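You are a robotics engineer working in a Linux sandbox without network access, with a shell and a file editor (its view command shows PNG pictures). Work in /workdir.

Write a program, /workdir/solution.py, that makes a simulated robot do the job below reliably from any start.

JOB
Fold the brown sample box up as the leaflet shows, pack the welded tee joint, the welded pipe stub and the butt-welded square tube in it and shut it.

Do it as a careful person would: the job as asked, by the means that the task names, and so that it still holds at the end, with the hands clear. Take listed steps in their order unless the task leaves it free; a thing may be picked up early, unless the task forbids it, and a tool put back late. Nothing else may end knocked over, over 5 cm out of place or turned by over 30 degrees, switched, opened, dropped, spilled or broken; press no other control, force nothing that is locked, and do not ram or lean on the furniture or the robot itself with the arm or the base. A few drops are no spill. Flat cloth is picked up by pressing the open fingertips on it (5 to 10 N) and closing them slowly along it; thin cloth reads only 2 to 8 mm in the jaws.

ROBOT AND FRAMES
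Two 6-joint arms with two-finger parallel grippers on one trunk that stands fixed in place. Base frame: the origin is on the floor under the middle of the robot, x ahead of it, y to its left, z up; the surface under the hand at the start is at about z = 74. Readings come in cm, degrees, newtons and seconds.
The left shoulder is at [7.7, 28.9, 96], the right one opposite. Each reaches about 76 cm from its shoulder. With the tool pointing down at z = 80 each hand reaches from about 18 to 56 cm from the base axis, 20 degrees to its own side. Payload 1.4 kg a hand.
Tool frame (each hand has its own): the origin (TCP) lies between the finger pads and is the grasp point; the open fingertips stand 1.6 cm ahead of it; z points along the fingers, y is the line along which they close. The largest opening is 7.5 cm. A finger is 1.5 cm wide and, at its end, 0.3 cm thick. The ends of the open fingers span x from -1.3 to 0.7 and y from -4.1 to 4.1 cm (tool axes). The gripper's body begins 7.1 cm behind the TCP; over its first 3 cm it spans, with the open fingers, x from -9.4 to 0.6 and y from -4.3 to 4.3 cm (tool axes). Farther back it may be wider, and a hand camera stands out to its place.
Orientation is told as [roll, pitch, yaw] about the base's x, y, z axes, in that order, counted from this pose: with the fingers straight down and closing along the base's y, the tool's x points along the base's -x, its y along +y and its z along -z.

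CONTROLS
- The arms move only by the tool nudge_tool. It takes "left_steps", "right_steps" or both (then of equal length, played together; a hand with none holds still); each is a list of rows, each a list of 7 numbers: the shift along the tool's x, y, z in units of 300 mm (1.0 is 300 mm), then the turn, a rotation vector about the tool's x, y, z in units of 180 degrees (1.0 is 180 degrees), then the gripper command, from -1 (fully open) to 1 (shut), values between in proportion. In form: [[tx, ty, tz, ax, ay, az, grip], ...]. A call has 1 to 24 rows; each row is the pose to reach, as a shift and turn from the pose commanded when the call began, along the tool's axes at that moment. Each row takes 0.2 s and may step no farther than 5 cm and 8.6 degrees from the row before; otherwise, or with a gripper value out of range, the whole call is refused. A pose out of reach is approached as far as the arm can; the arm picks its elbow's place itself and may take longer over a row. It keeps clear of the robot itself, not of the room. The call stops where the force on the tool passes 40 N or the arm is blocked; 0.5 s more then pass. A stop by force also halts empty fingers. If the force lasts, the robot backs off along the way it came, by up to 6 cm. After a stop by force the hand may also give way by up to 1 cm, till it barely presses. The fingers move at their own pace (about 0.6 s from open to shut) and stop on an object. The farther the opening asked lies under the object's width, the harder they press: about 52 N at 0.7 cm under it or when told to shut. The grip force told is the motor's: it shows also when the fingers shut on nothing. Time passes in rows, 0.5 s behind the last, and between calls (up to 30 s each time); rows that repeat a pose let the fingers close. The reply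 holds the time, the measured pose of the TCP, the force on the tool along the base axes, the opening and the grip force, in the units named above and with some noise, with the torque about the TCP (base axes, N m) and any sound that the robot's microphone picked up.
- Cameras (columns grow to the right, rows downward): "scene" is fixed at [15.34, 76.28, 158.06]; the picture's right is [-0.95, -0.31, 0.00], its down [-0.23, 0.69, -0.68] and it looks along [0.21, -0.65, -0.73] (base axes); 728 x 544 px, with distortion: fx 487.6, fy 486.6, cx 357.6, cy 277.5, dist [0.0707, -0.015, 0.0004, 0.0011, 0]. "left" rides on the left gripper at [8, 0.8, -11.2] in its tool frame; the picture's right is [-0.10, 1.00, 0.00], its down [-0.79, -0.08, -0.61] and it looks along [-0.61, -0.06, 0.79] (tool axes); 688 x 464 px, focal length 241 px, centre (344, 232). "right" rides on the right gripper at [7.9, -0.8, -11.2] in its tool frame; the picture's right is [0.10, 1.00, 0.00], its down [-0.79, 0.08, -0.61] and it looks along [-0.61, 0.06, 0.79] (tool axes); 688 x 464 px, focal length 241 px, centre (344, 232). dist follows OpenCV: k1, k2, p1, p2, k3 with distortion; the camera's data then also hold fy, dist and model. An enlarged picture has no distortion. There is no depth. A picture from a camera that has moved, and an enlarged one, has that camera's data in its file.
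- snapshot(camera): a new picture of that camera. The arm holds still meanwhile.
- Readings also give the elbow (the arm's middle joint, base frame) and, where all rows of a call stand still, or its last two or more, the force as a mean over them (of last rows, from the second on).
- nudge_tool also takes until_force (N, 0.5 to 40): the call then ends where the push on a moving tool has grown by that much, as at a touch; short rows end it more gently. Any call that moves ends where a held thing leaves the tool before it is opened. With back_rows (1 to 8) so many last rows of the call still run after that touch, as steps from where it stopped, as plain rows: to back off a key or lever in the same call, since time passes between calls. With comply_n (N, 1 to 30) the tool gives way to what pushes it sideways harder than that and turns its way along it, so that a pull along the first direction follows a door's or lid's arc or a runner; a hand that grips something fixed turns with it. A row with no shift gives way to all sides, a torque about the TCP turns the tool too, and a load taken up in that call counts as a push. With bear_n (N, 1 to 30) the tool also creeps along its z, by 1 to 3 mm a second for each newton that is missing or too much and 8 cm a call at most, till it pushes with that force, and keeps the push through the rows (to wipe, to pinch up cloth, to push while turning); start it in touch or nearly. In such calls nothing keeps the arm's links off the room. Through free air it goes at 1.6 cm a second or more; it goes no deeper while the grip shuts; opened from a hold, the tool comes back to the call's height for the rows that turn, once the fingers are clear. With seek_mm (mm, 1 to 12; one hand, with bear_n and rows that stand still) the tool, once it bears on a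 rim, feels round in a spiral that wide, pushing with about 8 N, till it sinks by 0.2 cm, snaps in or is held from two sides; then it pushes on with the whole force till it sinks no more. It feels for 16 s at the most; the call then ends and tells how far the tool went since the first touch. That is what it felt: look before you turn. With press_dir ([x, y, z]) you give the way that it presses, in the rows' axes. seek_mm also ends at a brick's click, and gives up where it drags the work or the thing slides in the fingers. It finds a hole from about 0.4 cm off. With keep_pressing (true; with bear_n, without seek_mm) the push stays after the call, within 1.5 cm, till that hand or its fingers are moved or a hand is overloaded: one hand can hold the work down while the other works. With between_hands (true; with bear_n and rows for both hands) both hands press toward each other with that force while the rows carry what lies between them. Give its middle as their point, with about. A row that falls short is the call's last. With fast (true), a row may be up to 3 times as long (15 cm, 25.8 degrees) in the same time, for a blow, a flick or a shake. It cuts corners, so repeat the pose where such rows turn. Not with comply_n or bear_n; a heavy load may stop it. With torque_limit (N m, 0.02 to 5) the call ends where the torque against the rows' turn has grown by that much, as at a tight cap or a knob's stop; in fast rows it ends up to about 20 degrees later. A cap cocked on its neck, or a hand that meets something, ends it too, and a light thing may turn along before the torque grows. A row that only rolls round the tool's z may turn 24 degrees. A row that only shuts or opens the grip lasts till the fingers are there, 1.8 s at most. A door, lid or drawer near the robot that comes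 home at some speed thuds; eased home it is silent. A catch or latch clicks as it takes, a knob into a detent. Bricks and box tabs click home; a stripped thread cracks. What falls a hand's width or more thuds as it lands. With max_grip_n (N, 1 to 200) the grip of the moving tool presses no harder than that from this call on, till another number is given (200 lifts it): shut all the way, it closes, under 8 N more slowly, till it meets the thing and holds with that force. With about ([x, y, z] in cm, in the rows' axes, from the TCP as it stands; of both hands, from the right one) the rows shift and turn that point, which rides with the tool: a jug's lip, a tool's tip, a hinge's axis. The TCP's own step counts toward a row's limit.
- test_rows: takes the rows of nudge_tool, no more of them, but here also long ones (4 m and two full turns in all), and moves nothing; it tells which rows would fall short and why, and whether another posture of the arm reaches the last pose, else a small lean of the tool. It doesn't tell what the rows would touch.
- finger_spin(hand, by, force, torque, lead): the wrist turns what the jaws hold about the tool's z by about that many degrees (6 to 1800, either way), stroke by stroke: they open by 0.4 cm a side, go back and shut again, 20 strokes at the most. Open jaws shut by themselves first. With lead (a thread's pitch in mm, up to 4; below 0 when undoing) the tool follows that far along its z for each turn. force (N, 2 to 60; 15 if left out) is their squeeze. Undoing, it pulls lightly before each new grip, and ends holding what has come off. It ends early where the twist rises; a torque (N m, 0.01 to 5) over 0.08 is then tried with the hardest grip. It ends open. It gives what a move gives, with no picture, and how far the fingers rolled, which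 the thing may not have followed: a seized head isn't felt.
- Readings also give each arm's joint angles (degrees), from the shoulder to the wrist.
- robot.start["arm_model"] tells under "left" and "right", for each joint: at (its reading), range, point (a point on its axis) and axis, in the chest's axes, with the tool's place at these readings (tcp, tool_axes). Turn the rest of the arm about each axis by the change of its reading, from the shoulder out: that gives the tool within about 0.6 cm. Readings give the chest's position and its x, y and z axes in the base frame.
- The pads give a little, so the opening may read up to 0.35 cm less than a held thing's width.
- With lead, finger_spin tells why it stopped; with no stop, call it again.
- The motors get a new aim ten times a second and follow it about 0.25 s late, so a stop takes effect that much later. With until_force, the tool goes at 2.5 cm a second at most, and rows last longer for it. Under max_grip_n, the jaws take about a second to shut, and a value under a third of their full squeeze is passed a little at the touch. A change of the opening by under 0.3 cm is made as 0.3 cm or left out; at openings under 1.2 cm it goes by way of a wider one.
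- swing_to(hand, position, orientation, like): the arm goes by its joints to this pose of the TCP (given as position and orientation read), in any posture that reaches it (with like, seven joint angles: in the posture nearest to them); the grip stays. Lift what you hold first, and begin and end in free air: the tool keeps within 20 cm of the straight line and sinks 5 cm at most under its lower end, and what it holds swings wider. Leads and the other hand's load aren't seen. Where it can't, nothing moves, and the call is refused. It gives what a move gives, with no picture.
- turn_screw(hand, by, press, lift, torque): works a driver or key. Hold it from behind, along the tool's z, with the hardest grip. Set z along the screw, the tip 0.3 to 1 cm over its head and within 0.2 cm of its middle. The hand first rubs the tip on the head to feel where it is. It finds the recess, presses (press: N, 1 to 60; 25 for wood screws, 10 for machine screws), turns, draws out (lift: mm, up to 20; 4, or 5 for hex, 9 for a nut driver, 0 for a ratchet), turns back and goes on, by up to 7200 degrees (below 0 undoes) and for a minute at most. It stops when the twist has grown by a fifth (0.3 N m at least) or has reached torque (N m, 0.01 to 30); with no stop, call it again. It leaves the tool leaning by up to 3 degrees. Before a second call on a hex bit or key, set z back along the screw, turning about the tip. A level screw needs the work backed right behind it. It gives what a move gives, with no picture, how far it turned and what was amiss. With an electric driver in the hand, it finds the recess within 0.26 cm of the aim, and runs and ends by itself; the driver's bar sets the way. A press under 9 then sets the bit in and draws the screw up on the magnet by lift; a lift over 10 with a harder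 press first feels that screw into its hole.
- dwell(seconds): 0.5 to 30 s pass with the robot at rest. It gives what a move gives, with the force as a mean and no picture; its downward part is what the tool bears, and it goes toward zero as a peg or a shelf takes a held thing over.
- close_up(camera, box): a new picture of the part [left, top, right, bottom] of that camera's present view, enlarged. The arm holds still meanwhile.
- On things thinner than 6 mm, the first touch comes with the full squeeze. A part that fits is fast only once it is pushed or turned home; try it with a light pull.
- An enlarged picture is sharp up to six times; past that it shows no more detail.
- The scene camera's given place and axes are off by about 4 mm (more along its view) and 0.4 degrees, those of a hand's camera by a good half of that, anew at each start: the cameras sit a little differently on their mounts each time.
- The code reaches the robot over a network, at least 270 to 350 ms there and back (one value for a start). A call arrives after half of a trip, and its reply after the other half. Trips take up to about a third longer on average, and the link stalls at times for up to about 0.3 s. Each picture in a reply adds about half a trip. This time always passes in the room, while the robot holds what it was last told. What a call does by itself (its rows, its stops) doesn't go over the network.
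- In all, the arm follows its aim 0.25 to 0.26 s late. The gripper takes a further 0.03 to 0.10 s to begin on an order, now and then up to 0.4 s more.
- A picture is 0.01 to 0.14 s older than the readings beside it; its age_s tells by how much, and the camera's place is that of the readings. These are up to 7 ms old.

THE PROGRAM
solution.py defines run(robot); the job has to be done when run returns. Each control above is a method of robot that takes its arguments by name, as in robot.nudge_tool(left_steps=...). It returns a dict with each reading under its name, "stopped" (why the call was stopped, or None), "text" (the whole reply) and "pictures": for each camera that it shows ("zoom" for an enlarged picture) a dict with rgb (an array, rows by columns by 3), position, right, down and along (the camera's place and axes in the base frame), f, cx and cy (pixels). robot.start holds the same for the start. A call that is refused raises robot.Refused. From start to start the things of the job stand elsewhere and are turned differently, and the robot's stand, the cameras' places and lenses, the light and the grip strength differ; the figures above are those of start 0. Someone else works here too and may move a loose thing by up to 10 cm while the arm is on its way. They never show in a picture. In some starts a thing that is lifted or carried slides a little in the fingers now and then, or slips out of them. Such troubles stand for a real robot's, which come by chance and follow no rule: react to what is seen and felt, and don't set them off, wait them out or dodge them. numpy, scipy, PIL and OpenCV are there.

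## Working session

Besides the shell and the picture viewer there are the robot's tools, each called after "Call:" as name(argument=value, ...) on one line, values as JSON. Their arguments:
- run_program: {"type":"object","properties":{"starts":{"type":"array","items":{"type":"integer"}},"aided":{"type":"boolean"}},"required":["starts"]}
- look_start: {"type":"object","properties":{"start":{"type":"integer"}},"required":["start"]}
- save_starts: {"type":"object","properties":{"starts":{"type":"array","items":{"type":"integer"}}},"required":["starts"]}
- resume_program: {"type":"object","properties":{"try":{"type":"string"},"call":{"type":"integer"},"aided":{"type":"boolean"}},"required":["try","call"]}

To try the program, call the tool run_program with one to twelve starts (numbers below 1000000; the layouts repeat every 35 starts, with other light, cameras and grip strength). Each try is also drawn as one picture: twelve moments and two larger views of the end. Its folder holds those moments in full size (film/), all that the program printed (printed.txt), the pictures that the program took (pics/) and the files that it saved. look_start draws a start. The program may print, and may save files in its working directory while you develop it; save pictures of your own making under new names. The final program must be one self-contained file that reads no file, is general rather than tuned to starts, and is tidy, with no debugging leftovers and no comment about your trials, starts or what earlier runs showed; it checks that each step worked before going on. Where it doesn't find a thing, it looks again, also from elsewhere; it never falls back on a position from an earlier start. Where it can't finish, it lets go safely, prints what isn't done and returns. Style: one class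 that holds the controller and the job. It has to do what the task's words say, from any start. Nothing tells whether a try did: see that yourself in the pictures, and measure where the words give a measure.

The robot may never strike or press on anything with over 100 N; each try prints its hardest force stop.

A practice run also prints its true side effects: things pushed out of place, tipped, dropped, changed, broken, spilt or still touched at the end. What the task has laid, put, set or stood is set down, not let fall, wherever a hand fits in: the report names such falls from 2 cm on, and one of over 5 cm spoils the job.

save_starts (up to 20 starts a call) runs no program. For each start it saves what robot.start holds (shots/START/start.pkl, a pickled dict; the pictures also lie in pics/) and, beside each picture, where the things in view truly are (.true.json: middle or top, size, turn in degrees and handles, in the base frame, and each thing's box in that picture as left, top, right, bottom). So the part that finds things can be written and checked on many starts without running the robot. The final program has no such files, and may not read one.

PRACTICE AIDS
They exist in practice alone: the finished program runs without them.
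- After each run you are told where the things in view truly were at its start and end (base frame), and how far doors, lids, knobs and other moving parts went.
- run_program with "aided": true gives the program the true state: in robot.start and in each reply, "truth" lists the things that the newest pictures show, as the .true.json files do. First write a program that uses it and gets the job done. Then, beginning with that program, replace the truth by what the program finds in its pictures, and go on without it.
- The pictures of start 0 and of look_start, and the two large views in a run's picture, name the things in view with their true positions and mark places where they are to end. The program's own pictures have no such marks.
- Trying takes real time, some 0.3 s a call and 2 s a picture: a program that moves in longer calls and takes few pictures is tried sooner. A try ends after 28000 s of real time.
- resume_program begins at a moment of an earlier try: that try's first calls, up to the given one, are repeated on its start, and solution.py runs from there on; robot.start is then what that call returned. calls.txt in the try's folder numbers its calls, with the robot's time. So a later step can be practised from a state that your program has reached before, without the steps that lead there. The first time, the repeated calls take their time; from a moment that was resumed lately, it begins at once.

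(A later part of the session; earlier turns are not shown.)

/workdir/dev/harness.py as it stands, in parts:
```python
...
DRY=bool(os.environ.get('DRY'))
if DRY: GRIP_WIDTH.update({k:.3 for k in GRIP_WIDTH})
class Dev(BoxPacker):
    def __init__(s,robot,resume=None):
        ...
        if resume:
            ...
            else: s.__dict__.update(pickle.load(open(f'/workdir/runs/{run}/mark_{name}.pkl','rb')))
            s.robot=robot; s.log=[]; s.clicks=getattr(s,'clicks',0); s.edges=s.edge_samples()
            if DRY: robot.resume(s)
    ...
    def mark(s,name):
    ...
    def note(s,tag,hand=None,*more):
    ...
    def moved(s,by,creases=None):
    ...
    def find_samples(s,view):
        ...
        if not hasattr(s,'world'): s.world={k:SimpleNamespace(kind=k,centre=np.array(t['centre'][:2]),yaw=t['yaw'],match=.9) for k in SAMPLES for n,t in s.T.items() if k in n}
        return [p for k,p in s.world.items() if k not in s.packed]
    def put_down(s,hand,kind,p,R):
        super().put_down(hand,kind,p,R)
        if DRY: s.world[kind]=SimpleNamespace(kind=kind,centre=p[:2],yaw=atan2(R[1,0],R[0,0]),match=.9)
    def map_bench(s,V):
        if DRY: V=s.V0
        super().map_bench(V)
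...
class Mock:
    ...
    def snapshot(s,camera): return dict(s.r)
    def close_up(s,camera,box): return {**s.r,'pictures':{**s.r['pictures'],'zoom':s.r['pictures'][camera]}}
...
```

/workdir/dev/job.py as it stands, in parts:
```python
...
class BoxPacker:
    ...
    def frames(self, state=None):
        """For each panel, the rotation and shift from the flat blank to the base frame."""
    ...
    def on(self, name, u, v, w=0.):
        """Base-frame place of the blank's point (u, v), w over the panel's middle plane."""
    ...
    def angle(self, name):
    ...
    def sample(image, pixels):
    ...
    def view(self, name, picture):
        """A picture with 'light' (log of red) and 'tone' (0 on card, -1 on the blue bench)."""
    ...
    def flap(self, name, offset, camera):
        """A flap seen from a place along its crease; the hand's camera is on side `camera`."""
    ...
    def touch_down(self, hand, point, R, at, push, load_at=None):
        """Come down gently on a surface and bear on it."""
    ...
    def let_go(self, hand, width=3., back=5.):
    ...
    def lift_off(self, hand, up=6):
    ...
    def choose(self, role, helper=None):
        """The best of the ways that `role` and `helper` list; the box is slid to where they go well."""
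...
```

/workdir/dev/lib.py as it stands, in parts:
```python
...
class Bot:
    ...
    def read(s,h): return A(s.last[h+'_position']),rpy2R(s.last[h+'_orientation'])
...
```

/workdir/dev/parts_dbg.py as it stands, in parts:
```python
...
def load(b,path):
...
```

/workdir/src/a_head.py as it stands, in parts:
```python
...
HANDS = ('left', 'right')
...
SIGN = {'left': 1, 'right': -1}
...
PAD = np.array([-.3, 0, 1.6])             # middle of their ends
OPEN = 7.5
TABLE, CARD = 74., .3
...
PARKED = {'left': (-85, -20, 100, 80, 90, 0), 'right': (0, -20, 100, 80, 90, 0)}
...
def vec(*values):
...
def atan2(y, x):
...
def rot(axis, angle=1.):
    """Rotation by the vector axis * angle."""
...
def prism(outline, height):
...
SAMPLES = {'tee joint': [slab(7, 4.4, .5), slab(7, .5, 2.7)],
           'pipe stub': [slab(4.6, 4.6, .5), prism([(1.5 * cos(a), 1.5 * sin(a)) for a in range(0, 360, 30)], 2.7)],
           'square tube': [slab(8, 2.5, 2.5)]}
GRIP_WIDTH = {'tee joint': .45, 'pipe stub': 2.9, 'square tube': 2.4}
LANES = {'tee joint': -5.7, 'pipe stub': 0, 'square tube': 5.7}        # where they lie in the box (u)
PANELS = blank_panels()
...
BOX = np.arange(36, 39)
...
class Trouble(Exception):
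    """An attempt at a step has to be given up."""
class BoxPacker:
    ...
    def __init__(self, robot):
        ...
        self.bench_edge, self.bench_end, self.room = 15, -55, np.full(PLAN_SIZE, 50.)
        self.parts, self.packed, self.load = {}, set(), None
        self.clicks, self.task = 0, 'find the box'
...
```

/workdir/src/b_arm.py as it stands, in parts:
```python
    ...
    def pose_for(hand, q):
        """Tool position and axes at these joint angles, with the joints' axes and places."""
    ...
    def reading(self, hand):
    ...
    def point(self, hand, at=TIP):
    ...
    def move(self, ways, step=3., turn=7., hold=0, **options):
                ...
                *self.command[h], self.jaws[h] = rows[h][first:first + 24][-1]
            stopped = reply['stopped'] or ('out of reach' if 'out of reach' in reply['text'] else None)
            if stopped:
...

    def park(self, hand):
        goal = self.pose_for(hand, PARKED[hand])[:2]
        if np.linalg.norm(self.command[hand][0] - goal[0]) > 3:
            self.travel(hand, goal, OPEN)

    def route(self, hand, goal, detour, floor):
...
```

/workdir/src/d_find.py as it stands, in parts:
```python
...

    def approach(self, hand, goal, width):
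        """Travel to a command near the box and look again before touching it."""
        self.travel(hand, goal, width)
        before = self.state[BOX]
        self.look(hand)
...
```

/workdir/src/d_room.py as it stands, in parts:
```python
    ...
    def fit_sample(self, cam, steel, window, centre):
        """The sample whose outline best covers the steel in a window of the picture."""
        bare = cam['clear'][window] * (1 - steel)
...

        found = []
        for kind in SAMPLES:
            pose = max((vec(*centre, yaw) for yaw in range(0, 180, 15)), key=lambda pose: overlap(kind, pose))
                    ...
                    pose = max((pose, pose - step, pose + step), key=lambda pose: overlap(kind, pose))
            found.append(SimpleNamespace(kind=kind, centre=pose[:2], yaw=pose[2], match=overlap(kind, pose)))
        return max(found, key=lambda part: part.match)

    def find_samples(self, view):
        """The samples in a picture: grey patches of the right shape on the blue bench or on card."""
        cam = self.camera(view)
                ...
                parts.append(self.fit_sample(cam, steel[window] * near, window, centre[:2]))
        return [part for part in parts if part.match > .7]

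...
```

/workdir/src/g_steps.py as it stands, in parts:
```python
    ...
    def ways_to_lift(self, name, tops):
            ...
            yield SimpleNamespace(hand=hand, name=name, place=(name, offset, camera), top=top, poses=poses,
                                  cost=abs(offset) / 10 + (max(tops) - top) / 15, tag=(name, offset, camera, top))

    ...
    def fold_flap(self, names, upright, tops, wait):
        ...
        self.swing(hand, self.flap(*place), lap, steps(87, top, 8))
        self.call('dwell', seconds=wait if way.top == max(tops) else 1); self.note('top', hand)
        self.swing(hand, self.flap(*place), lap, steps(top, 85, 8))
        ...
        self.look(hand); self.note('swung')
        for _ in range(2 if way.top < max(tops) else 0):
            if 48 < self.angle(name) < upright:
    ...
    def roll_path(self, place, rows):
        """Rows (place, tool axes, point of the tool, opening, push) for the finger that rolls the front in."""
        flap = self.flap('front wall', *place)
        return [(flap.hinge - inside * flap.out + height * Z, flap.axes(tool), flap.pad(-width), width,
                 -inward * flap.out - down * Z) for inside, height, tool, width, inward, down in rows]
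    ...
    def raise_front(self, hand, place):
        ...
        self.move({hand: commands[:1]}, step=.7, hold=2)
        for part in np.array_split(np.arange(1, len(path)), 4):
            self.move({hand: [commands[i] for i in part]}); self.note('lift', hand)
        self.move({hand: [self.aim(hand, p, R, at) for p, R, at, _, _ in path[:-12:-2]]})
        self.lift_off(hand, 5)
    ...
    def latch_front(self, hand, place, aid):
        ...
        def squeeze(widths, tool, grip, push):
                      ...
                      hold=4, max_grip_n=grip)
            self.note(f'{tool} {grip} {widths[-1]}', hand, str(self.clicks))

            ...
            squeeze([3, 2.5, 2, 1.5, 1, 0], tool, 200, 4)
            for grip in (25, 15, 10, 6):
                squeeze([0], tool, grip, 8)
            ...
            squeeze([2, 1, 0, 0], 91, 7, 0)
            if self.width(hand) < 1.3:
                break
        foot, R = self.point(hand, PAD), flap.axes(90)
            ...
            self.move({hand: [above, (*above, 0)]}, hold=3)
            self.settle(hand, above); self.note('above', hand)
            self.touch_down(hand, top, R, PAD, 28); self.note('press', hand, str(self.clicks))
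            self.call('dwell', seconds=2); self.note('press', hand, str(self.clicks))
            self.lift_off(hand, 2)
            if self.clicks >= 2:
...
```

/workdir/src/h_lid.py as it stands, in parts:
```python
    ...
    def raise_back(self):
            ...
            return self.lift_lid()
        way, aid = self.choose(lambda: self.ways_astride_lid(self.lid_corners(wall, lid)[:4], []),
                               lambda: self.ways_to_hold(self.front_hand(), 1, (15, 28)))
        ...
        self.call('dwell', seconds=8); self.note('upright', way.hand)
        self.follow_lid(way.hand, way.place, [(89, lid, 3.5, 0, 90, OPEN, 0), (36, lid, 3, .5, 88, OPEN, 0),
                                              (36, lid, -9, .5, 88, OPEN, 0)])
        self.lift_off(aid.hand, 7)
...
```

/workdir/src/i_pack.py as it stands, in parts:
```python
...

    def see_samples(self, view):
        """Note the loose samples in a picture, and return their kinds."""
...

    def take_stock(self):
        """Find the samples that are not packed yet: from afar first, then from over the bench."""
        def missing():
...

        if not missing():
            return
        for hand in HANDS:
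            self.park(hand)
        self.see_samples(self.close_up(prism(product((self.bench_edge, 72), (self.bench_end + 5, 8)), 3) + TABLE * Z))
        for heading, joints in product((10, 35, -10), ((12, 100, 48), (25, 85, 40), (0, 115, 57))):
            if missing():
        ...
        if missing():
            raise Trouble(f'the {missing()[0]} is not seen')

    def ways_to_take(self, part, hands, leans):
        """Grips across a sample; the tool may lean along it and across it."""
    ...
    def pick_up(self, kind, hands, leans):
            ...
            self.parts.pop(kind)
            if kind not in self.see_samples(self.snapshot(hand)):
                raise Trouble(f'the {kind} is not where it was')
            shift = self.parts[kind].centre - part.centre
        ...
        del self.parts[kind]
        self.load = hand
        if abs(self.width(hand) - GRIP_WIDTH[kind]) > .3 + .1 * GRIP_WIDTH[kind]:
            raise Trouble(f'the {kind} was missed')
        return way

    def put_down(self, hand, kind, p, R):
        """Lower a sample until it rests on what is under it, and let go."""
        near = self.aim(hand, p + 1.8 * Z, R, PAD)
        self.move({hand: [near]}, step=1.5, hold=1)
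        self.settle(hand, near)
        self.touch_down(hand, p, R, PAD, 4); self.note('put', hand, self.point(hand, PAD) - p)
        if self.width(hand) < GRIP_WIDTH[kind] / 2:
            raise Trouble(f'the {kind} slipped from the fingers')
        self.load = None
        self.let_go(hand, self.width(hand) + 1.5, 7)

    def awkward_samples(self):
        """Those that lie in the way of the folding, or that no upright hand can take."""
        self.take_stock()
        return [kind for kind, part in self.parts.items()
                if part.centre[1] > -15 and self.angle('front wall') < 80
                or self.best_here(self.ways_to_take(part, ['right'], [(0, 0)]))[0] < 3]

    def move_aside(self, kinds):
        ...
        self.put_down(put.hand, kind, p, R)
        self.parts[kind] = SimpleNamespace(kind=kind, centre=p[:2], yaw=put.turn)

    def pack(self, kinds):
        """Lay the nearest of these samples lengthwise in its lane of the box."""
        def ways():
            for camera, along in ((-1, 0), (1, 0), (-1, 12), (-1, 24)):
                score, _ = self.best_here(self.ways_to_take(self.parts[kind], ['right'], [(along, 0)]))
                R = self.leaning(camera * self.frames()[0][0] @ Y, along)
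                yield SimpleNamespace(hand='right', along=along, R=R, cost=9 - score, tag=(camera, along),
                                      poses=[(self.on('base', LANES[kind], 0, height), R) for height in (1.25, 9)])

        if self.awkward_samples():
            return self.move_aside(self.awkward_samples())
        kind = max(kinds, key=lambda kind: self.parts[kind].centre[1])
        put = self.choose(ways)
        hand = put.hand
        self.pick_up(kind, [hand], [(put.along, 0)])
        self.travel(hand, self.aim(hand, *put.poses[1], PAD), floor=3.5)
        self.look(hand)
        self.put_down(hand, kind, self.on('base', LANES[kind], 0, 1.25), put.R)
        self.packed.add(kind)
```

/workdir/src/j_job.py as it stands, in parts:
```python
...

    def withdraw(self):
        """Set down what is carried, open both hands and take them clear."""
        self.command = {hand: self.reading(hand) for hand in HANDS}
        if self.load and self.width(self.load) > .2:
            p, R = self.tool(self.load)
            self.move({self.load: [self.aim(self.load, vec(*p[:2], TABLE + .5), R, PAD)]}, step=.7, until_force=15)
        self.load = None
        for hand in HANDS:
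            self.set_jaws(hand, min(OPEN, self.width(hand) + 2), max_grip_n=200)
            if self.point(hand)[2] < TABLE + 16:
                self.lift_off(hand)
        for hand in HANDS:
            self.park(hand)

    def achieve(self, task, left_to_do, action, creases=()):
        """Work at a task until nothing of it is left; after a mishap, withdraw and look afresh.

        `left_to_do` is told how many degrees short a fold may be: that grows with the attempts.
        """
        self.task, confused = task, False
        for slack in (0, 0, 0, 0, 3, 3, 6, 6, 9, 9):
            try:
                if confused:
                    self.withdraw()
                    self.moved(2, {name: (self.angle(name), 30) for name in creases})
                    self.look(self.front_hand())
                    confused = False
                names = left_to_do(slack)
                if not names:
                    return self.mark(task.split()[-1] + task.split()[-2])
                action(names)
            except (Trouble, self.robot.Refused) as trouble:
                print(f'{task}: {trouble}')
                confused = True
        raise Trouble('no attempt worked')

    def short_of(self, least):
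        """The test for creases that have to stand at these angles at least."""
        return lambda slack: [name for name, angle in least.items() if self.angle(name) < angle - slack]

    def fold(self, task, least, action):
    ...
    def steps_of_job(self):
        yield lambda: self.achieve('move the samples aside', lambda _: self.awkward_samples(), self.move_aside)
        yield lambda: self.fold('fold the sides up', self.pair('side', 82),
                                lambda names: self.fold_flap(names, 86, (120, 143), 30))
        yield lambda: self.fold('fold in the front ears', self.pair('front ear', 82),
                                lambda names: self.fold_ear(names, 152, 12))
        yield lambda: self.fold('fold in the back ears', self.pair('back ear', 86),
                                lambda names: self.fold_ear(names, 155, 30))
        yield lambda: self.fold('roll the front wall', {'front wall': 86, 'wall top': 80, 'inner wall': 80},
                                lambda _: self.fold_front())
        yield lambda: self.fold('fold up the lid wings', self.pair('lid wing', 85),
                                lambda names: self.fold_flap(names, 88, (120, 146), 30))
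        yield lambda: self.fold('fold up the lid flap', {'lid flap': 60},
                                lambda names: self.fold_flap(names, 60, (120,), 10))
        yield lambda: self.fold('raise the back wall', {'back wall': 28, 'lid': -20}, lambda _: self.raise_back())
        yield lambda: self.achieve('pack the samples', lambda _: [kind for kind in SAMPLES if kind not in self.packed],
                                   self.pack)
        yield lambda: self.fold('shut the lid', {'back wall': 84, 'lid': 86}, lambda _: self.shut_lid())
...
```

```bash
cd /workdir; sed 's/ tips .*z\[[^]]*\]//' runs/084_start27/printed.txt | cut -c1-150 | head -105
```

```text
[7] stock  T:  |42.6,14.8,8
[9] hover w7.50 g0 F[-1  0  0] square tube (0, 0, 0) [0.28 0.21] 0.0 0.94 T:  |42.6,14.8,8
[13] taken w2.41 g52 F[-2  0  1] [ 0.06 -0.03  0.19] T:  |42.6,14.8,8
[18] put w2.41 g52 F[-2  0  3] [ 0.02 -0.05  0.08] T:  |42.6,14.8,8
[22] hover w7.50 g0 F[ 2  0 -1] tee joint (180, 0, -15) [0.54 0.31] 0.0 0.77 T:  |42.6,14.8,8
[26] taken w0.44 g52 F[0 0 4] [ 0.55 -0.03  0.54] T:  |42.6,14.8,8
[31] put w0.44 g52 F[-1  0  3] [ 0.06 -0.01 -0.06] T:  |42.6,14.8,8
MARK asidesamples call 33 t 60.3
[33] choose  7.51 [42.16 15.17  7.41]
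[33] chose  left ('right side', -5, 1, 143) None 7.51
[43] closed w6.16 g13 F[ 4  1 17] T:  |42.6,14.8,8
STOPPED 44 stopped in row 9 (left hand): the arm was blocked (hand on something o
[44] rolled w4.83 g0 F[ 1 -1 -1] T: RS=7 |42.4,14.8,8
[47] broken  T: RS=7 |42.3,14.8,8
[52] closed w6.31 g14 F[ 7 -1 19] T: RS=7 |42.3,14.8,8
STOPPED 53 stopped in row 9 (left hand): the arm was blocked (hand on something o
[53] rolled w4.83 g0 F[1 0 0] T: RS=15 |40.9,14.8,8
[56] broken  T: RS=15 |40.9,14.8,8
[61] grabbed w0.32 g14 F[3 0 8] 1.52 T: RS=82 |40.8,14.7,8
[63] top w0.29 g11 F[2 0 4] T: RS=140 RFE=-8 RBE=-9 |40.6,14.8,8
[68] swung  T: RS=84 |40.6,14.8,8
[68] choose  6.71 [40.22 15.16  8.06]
[68] chose  left ('left side', 0, 1, 120) None 6.71
[77] closed w5.47 g6 F[-6 -2 21] T: RS=83 |40.4,14.7,8
[78] rolled w4.77 g0 F[-2  0 11] T: LS=11 RS=83 |40.5,14.8,8
[81] broken  T: LS=11 RS=83 |40.5,14.8,8
[86] closed w5.38 g9 F[-1 -3 19] T: LS=11 RS=83 |40.2,14.7,8
[87] rolled w4.85 g12 F[-6  0 12] T: LS=49 RS=83 |40.2,14.8,8
[90] broken  T: LS=21 RS=83 |40.2,14.8,8
[95] grabbed w0.47 g10 F[-2  0  2] 1.68 T: LS=80 RS=83 |39.7,14.6,8
[97] top w0.38 g6 F[-2  0  2] T: LS=116 RS=83 |40.1,14.5,9
[102] swung  T: LS=64 RS=83 |39.8,14.5,8
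[109] over w1.37 g5 F[-3 -2 20] T: LS=136 LFE=-3 LBE=-3 RS=83 |39.8,14.5,8
[112] pressed  T: LS=80 RS=83 |39.8,14.5,8
[119] over w1.73 g5 F[-2 -2 20] T: LS=140 LFE=-11 LBE=-11 RS=83 |39.8,14.6,8
[122] pressed  T: LS=82 RS=83 |39.9,14.6,8
[122] choose  7.97 [39.56 14.98  7.69]
[122] chose  left ('right side', -5, 1, 143) None 7.97
[128] pinched w0.21 g52 F[2 0 1] T: LS=82 RS=85 |39.4,14.5,8
[130] top w0.21 g52 F[0 1 5] T: LS=82 RS=140 RFE=-9 RBE=-9 |38.7,14.7,7
[135] swung  T: LS=82 RS=82 |38.8,14.5,8
[135] choose  8.34 [38.42 14.84  7.31]
[135] chose  left ('right side', 5, -1, 143) None 8.34
[141] pinched w0.21 g52 F[2 0 0] T: LS=82 RS=85 |38.3,14.4,7
[143] top w0.21 g52 F[0 1 6] T: LS=82 RS=140 RFE=-9 RBE=-9 |37.5,14.6,6
[148] swung  T: LS=82 RS=82 |37.6,14.2,7
MARK upsides call 148 t 457.2
[148] choose  8.74 [37.32 14.62  6.57]
[148] chose  left ('left front ear', 1, 87) None 8.74
[153] pinched w0.21 g51 F[-1  1  0] T: LS=88 RS=82 |36.9,14.1,6
[156] top w0.21 g51 F[ 1 -1  3] T: LS=89 LFE=152 RS=82 |36.9,14.4,6
[161] ear  T: LS=83 LFE=91 RS=82 |37.1,14.6,6
[161] choose  4.61 [ 34.5  19.  -21. ]
[166] pinched w0.21 g52 F[ 2 -2  1] T: LS=83 LFE=91 RS=86 |36.6,14.7,6
[171] slid  T: LS=82 LFE=90 RS=84 |34.0,19.0,-20
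[171] choose  8.91 [ 33.68  19.35 -20.19]
[171] chose  left ('right front ear', 1, 87) None 8.91
[177] pinched w0.21 g52 F[2 0 0] T: LS=82 LFE=90 RS=85 |33.5,19.3,-21
[180] top w0.21 g52 F[0 1 5] T: LS=82 LFE=90 RS=85 RFE=149 |33.6,19.5,-22
[185] ear  T: LS=82 LFE=90 RS=84 RFE=89 |33.6,19.4,-22
MARK earsfront call 185 t 562.1
[185] choose  9.0 [ 33.4   19.75 -21.85]
[185] chose  left ('left back ear', -1, 87) None 9.0
[191] pinched w0.21 g52 F[-1  0  1] T: LS=88 LFE=90 RS=84 RFE=89 |33.2,19.5,-22
[194] top w0.21 g52 F[0 0 5] T: LS=89 LFE=90 LBE=154 RS=84 RFE=89 |33.1,19.5,-22
[199] ear  T: LS=83 LFE=90 LBE=92 RS=84 RFE=89 |33.1,19.5,-22
[199] choose  9.0 [ 32.99  19.83 -22.14]
[199] chose  left ('right back ear', -1, 87) None 9.0
[204] pinched w0.21 g52 F[-1  0  0] T: LS=83 LFE=90 LBE=92 RS=85 RFE=89 |32.7,19.7,-22
[207] top w0.21 g52 F[0 1 4] T: LS=83 LFE=90 LBE=92 RS=85 RFE=89 RBE=149 |32.7,18.6,-18
[212] ear  T: LS=83 LFE=90 LBE=92 RS=84 RFE=89 RBE=89 |32.7,18.6,-18
MARK earsback call 212 t 682.3
[212] choose  4.94 [36. 19. -7.]
[217] pinched w0.21 g52 F[ 2 -1  1] T: LS=83 LFE=90 LBE=92 RS=86 RFE=89 RBE=89 |32.2,18.8,-18
[222] slid  T: LS=83 LFE=90 LBE=92 RS=84 RFE=89 RBE=89 |35.3,18.7,-8
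[222] choose  8.21 [35.02 19.04 -8.18]
[222] chose  left ('wall top', 3.3, 1, 90) None 8.21
[230] closed w7.11 g14 F[ 2 -6 21] T: LS=83 LFE=90 LBE=92 RS=84 RFE=89 RBE=89 |35.3,18.5,-8
[231] rolled w5.70 g0 F[ 0 -2  7] T: WT=2 LS=83 LFE=91 LBE=92 RS=84 RFE=89 RBE=89 |35.3,18.7,-8
[234] broken  T: WT=2 LS=83 LFE=91 LBE=92 RS=84 RFE=89 RBE=89 |35.3,18.8,-8
[234] choose  1.05 [39. 13. -7.]
[239] pinched w0.21 g52 F[-1  0  0] T: WT=2 LS=89 LFE=91 LBE=92 RS=84 RFE=89 RBE=89 |34.7,18.9,-8
[244] slid  T: WT=2 LS=83 LFE=91 LBE=92 RS=84 RFE=89 RBE=89 |38.4,13.0,-7
[244] choose  5.33 [38.06 13.35 -6.88]
[244] chose  right (6, 1) (8.5, 270, -15, 30) 5.33
[252] held w0.00 g39 F[ 3  0 21] T: WT=2 LS=83 LFE=91 LBE=92 RS=91 RFE=89 RBE=95 |38.9,12.9,-7
MARK held call 252 t 769.9
[261] lift w5.81 g3 F[ 0 -8 -1] T: FW=7 WT=14 IW=12 LS=83 LFE=91 LBE=92 RS=91 RFE=88 RBE=95 |38.9,13.0,-7
[262] lift w5.05 g2 F[-4 -7  1] T: FW=20 WT=42 IW=16 LS=83 LFE=91 LBE=92 RS=91 RFE=88 RBE=95 |38.9,13.0,-7
[263] lift w4.48 g1 F[-2 -3  1] T: FW=57 WT=42 IW=14 LS=83 LFE=91 LBE=92 RS=91 RFE=88 RBE=95 |38.9,13.0,-7
[264] lift w3.90 g0 F[-2 -3  0] T: FW=85 WT=36 IW=11 LS=83 LFE=91 LBE=92 RS=91 RFE=89 RBE=95 |38.9,13.0,-7
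[268] raised  T: FW=42 WT=20 IW=5 LS=83 LFE=91 LBE=92 RS=91 RFE=89 RBE=95 |38.9,13.0,-7
MARK raised call 268 t 797.0
[270] r w2.98 g0 F[-1 -1  0] [ 0.08  0.01 -0.04] T: FW=42 WT=20 IW=5 LS=83 LFE=91 LBE=92 RS=91 RFE=89 RBE=95 |38.9,13.0,-7
[271] r w3.88 g0 F[-1 -3  0] [ 0.07  0.01 -0.08] T: FW=64 WT=22 IW=6 LS=83 LFE=91 LBE=92 RS=91 RFE=89 RBE=95 |38.9,13.0,-7
[272] r w4.46 g0 F[-1 -3  0] [-0.02 -0.4  -0.3 ] T: FW=82 WT=25 IW=6 LS=83 LFE=91 LBE=92 RS=91 RFE=89 RBE=95 |38.9,13.0,-7
[273] r w5.04 g0 F[-1 -3  1] [-0.15 -0.92 -0.57] T: FW=89 WT=26 IW=7 LS=83 LFE=91 LBE=92 RS=91 RFE=90 RBE=95 |38.9,13.0,-7
[274] r w5.04 g0 F[1 1 1] [-0.37 -1.51 -0.72] T: FW=89 WT=28 IW=8 LS=83 LFE=91 LBE=92 RS=91 RFE=90 RBE=95 |38.9,13.0,-7
[275] r w5.05 g0 F[1 1 1] [-0.56 -1.86 -0.93] T: FW=87 WT=28 IW=8 LS=83 LFE=91 LBE=92 RS=91 RFE=90 RBE=95 |38.9,13.0,-7
[276] r w5.05 g0 F[ 1 -2  3] [-0.62 -1.63 -0.96] T: FW=90 WT=31 IW=9 LS=83 LFE=93 LBE=92 RS=91 RFE=90 RBE=95 |38.9,13.0,-7
[277] r w5.05 g0 F[-1 -3  5] [-0.61 -1.27 -0.98] T: FW=90 WT=40 IW=13 LS=83 LFE=94 LBE=92 RS=91 RFE=90 RBE=95 |38.9,13.0,-7
[278] r w5.07 g1 F[0 0 7] [-0.65 -1.03 -0.85] T: FW=90 WT=59 IW=15 LS=83 LFE=98 LBE=92 RS=91 RFE=90 RBE=95 |38.9,13.0,-7
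[279] r w5.07 g2 F[0 0 5] [-0.61 -0.49 -0.07] T: FW=87 WT=94 IW=16 LS=90 LFE=90 LBE=92 RS=91 RFE=90 RBE=95 |38.9,13.0,-7
[280] r w5.07 g2 F[1 0 5] [-0.55  0.01  0.58] T: FW=86 WT=94 IW=13 LS=90 LFE=89 LBE=92 RS=91 RFE=90 RBE=95 |38.9,13.0,-7
[281] r w5.05 g1 F[ 0 -1  5] [-0.46  0.54  1.05] T: FW=85 WT=93 IW=12 LS=90 LFE=89 LBE=92 RS=91 RFE=89 RBE=95 |38.9,13.0,-7
```

```bash
cd /workdir; python3 - <<'E'
s=open('src/h_lid.py').read()
s=s.replace("""        way, aid = self.choose(lambda: self.ways_astride_lid(self.lid_corners(wall, lid)[:4], []),""","""        back = [(89, lid, 3.5, 0, 90, OPEN, 0), (55, lid, 3, .5, 90, OPEN, 0),
                (42, lid, -1, 1.5, 88, OPEN, 0), (42, lid, -6.5, 1.5, 84, OPEN, 0)]
        way, aid = self.choose(lambda: self.ways_astride_lid(self.lid_corners(wall, lid)[:4], back),""")
s=s.replace("""[(89, lid, 3.5, 0, 90, OPEN, 0), (36, lid, 3, .5, 88, OPEN, 0),
                                              (36, lid, -9, .5, 88, OPEN, 0)])""","back)")
open('src/h_lid.py','w').write(s)

s=open('src/g_steps.py').read()
s=s.replace("""        for part in np.array_split(np.arange(1, len(path)), 4):
            self.move({hand: [commands[i] for i in part]}); self.note('lift', hand)
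""","""        self.move({hand: commands[1:]}, hold=3); self.note('lift', hand)
""")
s=s.replace("""        self.call('dwell', seconds=wait if way.top == max(tops) else 1); self.note('top', hand)""","""        self.call('dwell', seconds=wait if top > 130 or name == 'lid flap' else .5); self.note('top', hand)""")
s=s.replace("for _ in range(2 if way.top < max(tops) else 0):","for _ in range(2 if top < 130 else 0):")
s=s.replace("cost=abs(offset) / 10 + (max(tops) - top) / 15,","cost=abs(offset) / 10 + (max(tops) - top) / 12,")
s=s.replace("""            if self.width(hand) < 1.3:
                break""","""            if self.width(hand) < 1.3 or self.clicks:
                break""")
s=s.replace("""            self.touch_down(hand, top, R, PAD, 28); self.note('press', hand, str(self.clicks))
            self.call('dwell', seconds=2); self.note('press', hand, str(self.clicks))
""","""            self.touch_down(hand, top, R, PAD, 26); self.note('press', hand, str(self.clicks))
""").replace("self.settle(hand, above); self.note('above', hand)","self.settle(hand, above)")
s=s.replace("""            self.note(f'{tool} {grip} {widths[-1]}', hand, str(self.clicks))""","""            self.note(f'{tool} {grip} {widths[-1]}', hand, str(self.clicks))""")
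s=s.replace("""        flap = self.flap('front wall', *place)
        for tool in (98, 98, 101, 95, 98):""","""        flap, self.clicks = self.flap('front wall', *place), 0
        for tool in (98, 98, 101, 95):""").replace("for grip in (25, 15, 10, 6):","for grip in (20, 11, 6):")
open('src/g_steps.py','w').write(s)

s=open('src/d_room.py').read()
s=s.replace('''        """The sample whose outline best covers the steel in a window of the picture."""''','''        """For each kind of sample, the place where its outline best covers the steel in a window."""''')
s=s.replace("        found = []\n        for kind in SAMPLES:","        found = {}\n        for kind in SAMPLES:")
s=s.replace("""            found.append(SimpleNamespace(kind=kind, centre=pose[:2], yaw=pose[2], match=overlap(kind, pose)))
        return max(found, key=lambda part: part.match)""","""            found[kind] = SimpleNamespace(kind=kind, centre=pose[:2], yaw=pose[2], match=overlap(kind, pose))
        return found""")
s=s.replace('''"""The samples in a picture: grey patches of the right shape on the blue bench or on card."""''','''"""The grey patches on the blue bench or on card, each with its fits as a sample."""''')
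s=s.replace("        return [part for part in parts if part.match > .7]","        return parts")
open('src/d_room.py','w').write(s)

s=open('src/i_pack.py').read()
a=s.index('    def see_samples'); b=s.index('    def take_stock')
s=s[:a]+'''    def in_box_axes(self, centre):
        return rot(Z, -self.state[BOX[2]])[:2, :2] @ (centre - self.state[BOX[:2]])

    def see_samples(self, view, expected=None):
        """Note the samples in a picture. One that is expected under the hand may have tipped over."""
        def unclaimed(part, others):
            return all(np.linalg.norm(part.centre - other.centre) > 3 for other in others)

        patches = [fits for fits in self.find_samples(view) if all(
            np.linalg.norm(self.in_box_axes(fits['pipe stub'].centre) - place) > 3.5 for place in self.packed.values())]
        found = [max(fits.values(), key=lambda part: part.match) for fits in patches]
        found = {part.kind: part for part in sorted(found, key=lambda part: part.match)
                 if part.match > .7 and part.kind not in self.packed}
        if expected and expected not in found:
            others = [part for kind, part in (self.parts | found).items() if kind != expected]
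            for part in sorted((fits[expected] for fits in patches), key=lambda part: part.match):
                below = np.linalg.norm(part.centre - self.point(view['name'])[:2]) < 12
                if below and part.match > .45 and unclaimed(part, others):
                    found[expected] = part
        self.parts = {kind: part for kind, part in self.parts.items() if unclaimed(part, found.values())}
        for kind, part in found.items():
            if (abs(self.in_box_axes(part.centre)) > [9.5, 8]).any() or self.angle('front wall') < 80:
                self.parts[kind] = part
            elif kind not in self.parts:
                self.packed[kind] = self.in_box_axes(part.centre)

'''+s[b:]
s=s.replace("""        self.see_samples(self.close_up(prism(product((self.bench_edge, 72), (self.bench_end + 5, 8)), 3) + TABLE * Z))
        for heading, joints in product((10, 35, -10), ((12, 100, 48), (25, 85, 40), (0, 115, 57))):""","""        self.see_samples(self.close_up(prism(product((self.bench_edge, 72), (self.bench_end + 5, 8)), 3) + TABLE * Z))
        for heading, joints in product((15, 45, -10, 70), ((12, 100, 48), (25, 85, 40), (0, 115, 57))):""")
s=s.replace("""            if kind not in self.see_samples(self.snapshot(hand)):
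                raise""","""            self.see_samples(self.snapshot(hand), kind)
            if kind not in self.parts:
                raise""")
s=s.replace("""        self.load = hand
        if abs(self.width(hand) - GRIP_WIDTH[kind]) > .3 + .1 * GRIP_WIDTH[kind]:
            raise Trouble(f'the {kind} was missed')
        return way""","""        self.load = hand, kind
        if self.width(hand) < .24:
            raise Trouble(f'the {kind} was missed')
        return way""")
s=s.replace("""        near = self.aim(hand, p + 1.8 * Z, R, PAD)
        self.move({hand: [near]}, step=1.5, hold=1)
        self.settle(hand, near)
        self.touch_down(hand, p, R, PAD, 4); self.note('put', hand, self.point(hand, PAD) - p)
        if self.width(hand) < GRIP_WIDTH[kind] / 2:
            raise Trouble(f'the {kind} slipped from the fingers')
        self.load = None
        self.let_go(hand, self.width(hand) + 1.5, 7)
""","""        near = self.aim(hand, p + 1.8 * Z, R, PAD)
        self.move({hand: [near]}, step=1.5, hold=1)
        self.settle(hand, near)
        self.touch_down(hand, p, R, PAD, 4); self.note('put', hand, self.point(hand, PAD) - p)
        self.load = None
        self.let_go(hand, min(OPEN, self.width(hand) + 1.5), 7)
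        self.see_samples(self.snapshot(hand), kind)
""")
s=s.replace("""        self.parts[kind] = SimpleNamespace(kind=kind, centre=p[:2], yaw=put.turn)""","""        self.parts.setdefault(kind, SimpleNamespace(kind=kind, centre=p[:2], yaw=put.turn))""")
a=s.index('    def pack(')
s=s[:a]+'''    def pack(self, kinds):
        """Lay the nearest of these samples lengthwise in its lane of the box, or where else there is room."""
        def room(spot):
            return min([5.3] + [np.linalg.norm((spot - place) * [1, .7]) for place in self.packed.values()])

        def ways():
            for camera, along in ((-1, 0), (1, 0), (-1, 12), (-1, 24)):
                score, _ = self.best_here(self.ways_to_take(self.parts[kind], ['right'], [(along, 0)]))
                R = self.leaning(camera * self.frames()[0][0] @ Y, along)
                yield SimpleNamespace(hand='right', along=along, R=R, cost=9 - score, tag=(camera, along),
                                      poses=[(self.on('base', *spot, height), R) for height in (1.25, 9)])

        if self.awkward_samples():
            return self.move_aside(self.awkward_samples())
        kind = max((kind for kind in kinds if kind in self.parts), key=lambda kind: self.parts[kind].centre[1])
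        spot = max([vec(LANES[kind], 0)] + [vec(u, v) for v in (0, -2.5, 2.5) for u in LANES.values()], key=room)
        put = self.choose(ways)
        hand = put.hand
        self.pick_up(kind, [hand], [(put.along, 0)])
        self.approach(hand, self.aim(hand, *put.poses[1], PAD), floor=3.5)
        self.put_down(hand, kind, self.on('base', *spot, 1.25), put.R)
        if kind not in self.parts:
            self.packed.setdefault(kind, spot)
'''
s=s.replace("""        if self.awkward_samples():
            return self.move_aside(self.awkward_samples())
        kind = max((kind for kind in kinds if kind in self.parts), key""","""        awkward = self.awkward_samples()
        if awkward:
            return self.move_aside(awkward)
        kind = max(kinds, key""")
open('src/i_pack.py','w').write(s)

s=open('src/a_head.py').read()
s=s.replace("GRIP_WIDTH = {'tee joint': .45, 'pipe stub': 2.9, 'square tube': 2.4}\n","").replace("{}, set(), None","{}, {}, None")
open('src/a_head.py','w').write(s)

s=open('src/b_arm.py').read()
s=s.replace("""            stopped = reply['stopped'] or""","""            if self.load and self.width(self.load[0]) < .2:
                raise Trouble(f'the {self.load[1]} slipped from the fingers')
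            stopped = reply['stopped'] or""")
open('src/b_arm.py','w').write(s)

s=open('src/d_find.py').read()
s=s.replace("def approach(self, hand, goal, width):","def approach(self, hand, goal, width=None, floor=6):").replace("self.travel(hand, goal, width)\n        before","self.travel(hand, goal, width, floor)\n        before")
open('src/d_find.py','w').write(s)

s=open('src/j_job.py').read()
a=s.index('    def withdraw'); b=s.index('    def short_of')
s=s[:a]+'''    def withdraw(self):
        """Set down what is carried, open both hands and take them clear."""
        self.command = {hand: self.reading(hand) for hand in HANDS}
        (carrier, kind), self.load = self.load or (None, None), None
        if carrier and self.width(carrier) > .2:
            p, R = self.tool(carrier)
            self.move({carrier: [self.aim(carrier, vec(*p[:2], TABLE + .5), R, PAD)]}, step=.7, until_force=15)
        for hand in HANDS:
            if self.point(hand)[2] < TABLE + 24 and not self.parked(hand):
                self.set_jaws(hand, min(OPEN, self.width(hand) + 2), max_grip_n=200)
                self.lift_off(hand, max(3, TABLE + 8 - self.point(hand)[2]))
        if carrier:
            self.set_jaws(carrier, OPEN)
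            self.see_samples(self.snapshot(carrier), kind)
        for hand in HANDS * 2:
            try:
                self.park(hand)
            except Trouble:
                self.move({hand: [(self.command[hand][0] + vec(0, 5 * SIGN[hand], 3), self.command[hand][1])]})

    def achieve(self, task, left_to_do, action, creases=()):
        """Work at a task until nothing of it is left; after a mishap, withdraw and look afresh.

        `left_to_do` is told how many degrees short a fold may be: that grows with the attempts.
        """
        self.task, confused, fewest, vain = task, False, np.inf, 0
        while vain < 7:
            vain += 1
            try:
                if confused:
                    self.withdraw()
                    self.moved(2, {name: (self.angle(name), 30) for name in creases})
                    self.look(self.front_hand())
                    confused = False
                names = left_to_do(3 * max(0, vain - 2))
                if not names:
                    self.mark(task)
                    return
                if len(names) < fewest:
                    fewest, vain = len(names), 1
                action(names)
            except (Trouble, self.robot.Refused) as trouble:
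                print(f'{task}: {trouble}')
                confused = True
        raise Trouble('no attempt worked')

'''+s[b:]
s=s.replace("""self.pair('side', 82),
                                lambda names: self.fold_flap(names, 86, (120, 143), 30))""","""self.pair('side', 77),
                                lambda names: self.fold_flap(names, 82, (120, 143), 30))""")
s=s.replace("self.pair('front ear', 82)","self.pair('front ear', 79)").replace("self.pair('back ear', 86)","self.pair('back ear', 83)").replace("self.fold_ear(names, 155, 30)","self.fold_ear(names, 157, 25)")
s=s.replace("""self.pair('lid wing', 85),
                                lambda names: self.fold_flap(names, 88, (120, 146), 30))""","""self.pair('lid wing', 78),
                                lambda names: self.fold_flap(names, 83, (120, 146, 154), 20))""")
s=s.replace("{'lid flap': 60}","{'lid flap': 55}").replace("self.fold_flap(names, 60, (120,), 10)","self.fold_flap(names, 0, (122,), 8)")
s=s.replace("{'back wall': 28, 'lid': -20}","{'back wall': 33, 'lid': -20}")
s=s.replace("""lambda _: [kind for kind in SAMPLES if kind not in self.packed],
                                   self.pack)""","""lambda _: self.loose_samples(), self.pack)""")
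open('src/j_job.py','w').write(s)

s=open('src/i_pack.py').read()
s=s.replace("def take_stock(self):\n        \"\"\"Find the samples that are not packed yet: from afar first, then from over the bench.\"\"\"","def loose_samples(self):\n        \"\"\"Find the samples that are not packed yet: from afar first, then from over the bench.\"\"\"")
s=s.replace("        if not missing():\n            return\n","        if not missing():\n            return list(self.parts)\n")
s=s.replace("            raise Trouble(f'the {missing()[0]} is not seen')\n","            raise Trouble(f'the {missing()[0]} is not seen')\n        return list(self.parts)\n")
s=s.replace("""        self.take_stock()
        return [kind for kind, part in self.parts.items()
                if part.centre[1] > -15 and self.angle('front wall') < 80
                or self.best_here(self.ways_to_take(part, ['right'], [(0, 0)]))[0] < 3]""","""        return [kind for kind in self.loose_samples()
                if self.parts[kind].centre[1] > -15 and self.angle('front wall') < 80
                or self.best_here(self.ways_to_take(self.parts[kind], ['right'], [(0, 0)]))[0] < 3]""")
open('src/i_pack.py','w').write(s)

s=open('src/b_arm.py').read()
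s=s.replace("""    def park(self, hand):
        goal = self.pose_for(hand, PARKED[hand])[:2]
        if np.linalg.norm(self.command[hand][0] - goal[0]) > 3:
            self.travel(hand, goal, OPEN)
""","""    def parked(self, hand):
        return np.linalg.norm(self.command[hand][0] - self.pose_for(hand, PARKED[hand])[0]) < 3

    def park(self, hand):
        if not self.parked(hand):
            self.travel(hand, self.pose_for(hand, PARKED[hand])[:2], OPEN)
""")
open('src/b_arm.py','w').write(s)

s=open('dev/harness.py').read()
s=s.replace("if DRY: GRIP_WIDTH.update({k:.3 for k in GRIP_WIDTH})\n","")
s=s.replace("        return [p for k,p in s.world.items() if k not in s.packed]","        return [{j:SimpleNamespace(**{**p.__dict__,'kind':j,'match':.9*(j==k)}) for j in SAMPLES} for k,p in s.world.items()]")
s=s.replace("""        super().put_down(hand,kind,p,R)
        if DRY: s.world[kind]=SimpleNamespace(kind=kind,centre=p[:2],yaw=atan2(R[1,0],R[0,0]),match=.9)""","""        if DRY: s.world[kind]=SimpleNamespace(kind=kind,centre=p[:2],yaw=atan2(R[1,0],R[0,0]),match=.9)
        super().put_down(hand,kind,p,R)
        s.note('placed',None,kind,'seen' if kind in s.parts or kind in s.packed else 'NOT SEEN',*[str(t['centre'])+str(t['tilt']) for n,t in s.T.items() if kind in n])""")
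s=s.replace("s.robot=robot; s.log=[];","s.packed=dict(s.packed); s.robot=robot; s.log=[];")
open('dev/harness.py','w').write(s)
E
python3 dev/dry.py 27; (time python3 dev/dryall.py) 2>&1 | cut -c1-260
```

```text
[732] choose  7.4 [ 28.89  16.22 -21.18]
[732] chose  left (3, -1, 22) (-1, -20, 15) 7.4
MARK raise the back wall call 754 t 2191.5
[754] choose  6.0 [ 28.89  16.22 -21.18]
[754] chose  right (-1, 24) None 6.0
[772] choose  5.93 [ 28.89  16.22 -21.18]
[772] chose  right (-1, 24) None 5.93
[788] choose  6.51 [ 28.89  16.22 -21.18]
[788] chose  right (-1, 12) None 6.51
MARK pack the samples call 804 t 2191.5
[804] choose  5.23 [ 33.  16. -14.]
[816] choose  8.92 [ 33.  16. -14.]
[816] chose  left (0, -1, 0) 0 8.92
MARK over call 835 t 2191.5
MARK shut the lid call 849 t 2191.5
0: calls 496 slides 4 low [] warns 0 [] []
1: calls 517 slides 5 low [] warns 0 [] ['raise the back wall: the left hand cannot reach [38. -1. 86.]']
2: calls 477 slides 4 low [] warns 0 [] []
3: calls 467 slides 3 low [] warns 0 [] []
4: calls 499 slides 5 low [] warns 0 [] []
5: calls 473 slides 4 low [] warns 0 [] []
6: calls 529 slides 8 low [] warns 0 [] []
7: calls 473 slides 3 low [] warns 0 [] []
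8: calls 512 slides 5 low [] warns 0 [] []
9: calls 437 slides 1 low [] warns 0 [] []
10: calls 505 slides 5 low [] warns 0 [] []
11: calls 520 slides 6 low [] warns 0 [] []
12: calls 467 slides 3 low [] warns 2 ['34 gap 39.1 joint 29 plat 0.1', '36 gap 39.3 joint 8 plat 0.1'] []
13: calls 517 slides 8 low [] warns 0 [] []
14: calls 460 slides 4 low [] warns 0 [] []
15: calls 458 slides 3 low [] warns 0 [] []
16: calls 460 slides 3 low [] warns 0 [] []
17: calls 491 slides 4 low [] warns 0 [] []
18: calls 133 slides 0 low [] warns 0 [] ['NOT DONE move the samples aside no attempt worked']
19: calls 433 slides 3 low [] warns 0 [] []
20: calls 469 slides 2 low [] warns 0 [] []
21: calls 471 slides 3 low [] warns 0 [] []
22: calls 473 slides 4 low [] warns 0 [] []
23: calls 501 slides 5 low [] warns 0 [] []
24: calls 464 slides 3 low [] warns 0 [] []
25: calls 478 slides 3 low [] warns 0 [] []
26: calls 484 slides 3 low [] warns 0 [] []
27: calls 453 slides 3 low [] warns 0 [] []
28: calls 466 slides 2 low [] warns 2 ['33 gap 41.1 joint 22 plat 0.1', '35 gap 41.5 joint 8 plat 0.1'] []
29: calls 475 slides 3 low [] warns 0 [] []
30: calls 488 slides 5 low [] warns 0 [] []
31: calls 504 slides 7 low [] warns 0 [] []
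32: calls 583 slides 8 low [] warns 0 [] ['raise the back wall: the right hand cannot reach [36. 12. 91.]']
33: calls 491 slides 4 low [] warns 2 ['34 gap 39.3 joint 26 plat 0.1', '36 gap 39.6 joint 8 plat 0.1'] []
34: calls 435 slides 2 low [] warns 0 [] []

real	3m48.089s
user	7m9.586s
sys	0m18.905s
```

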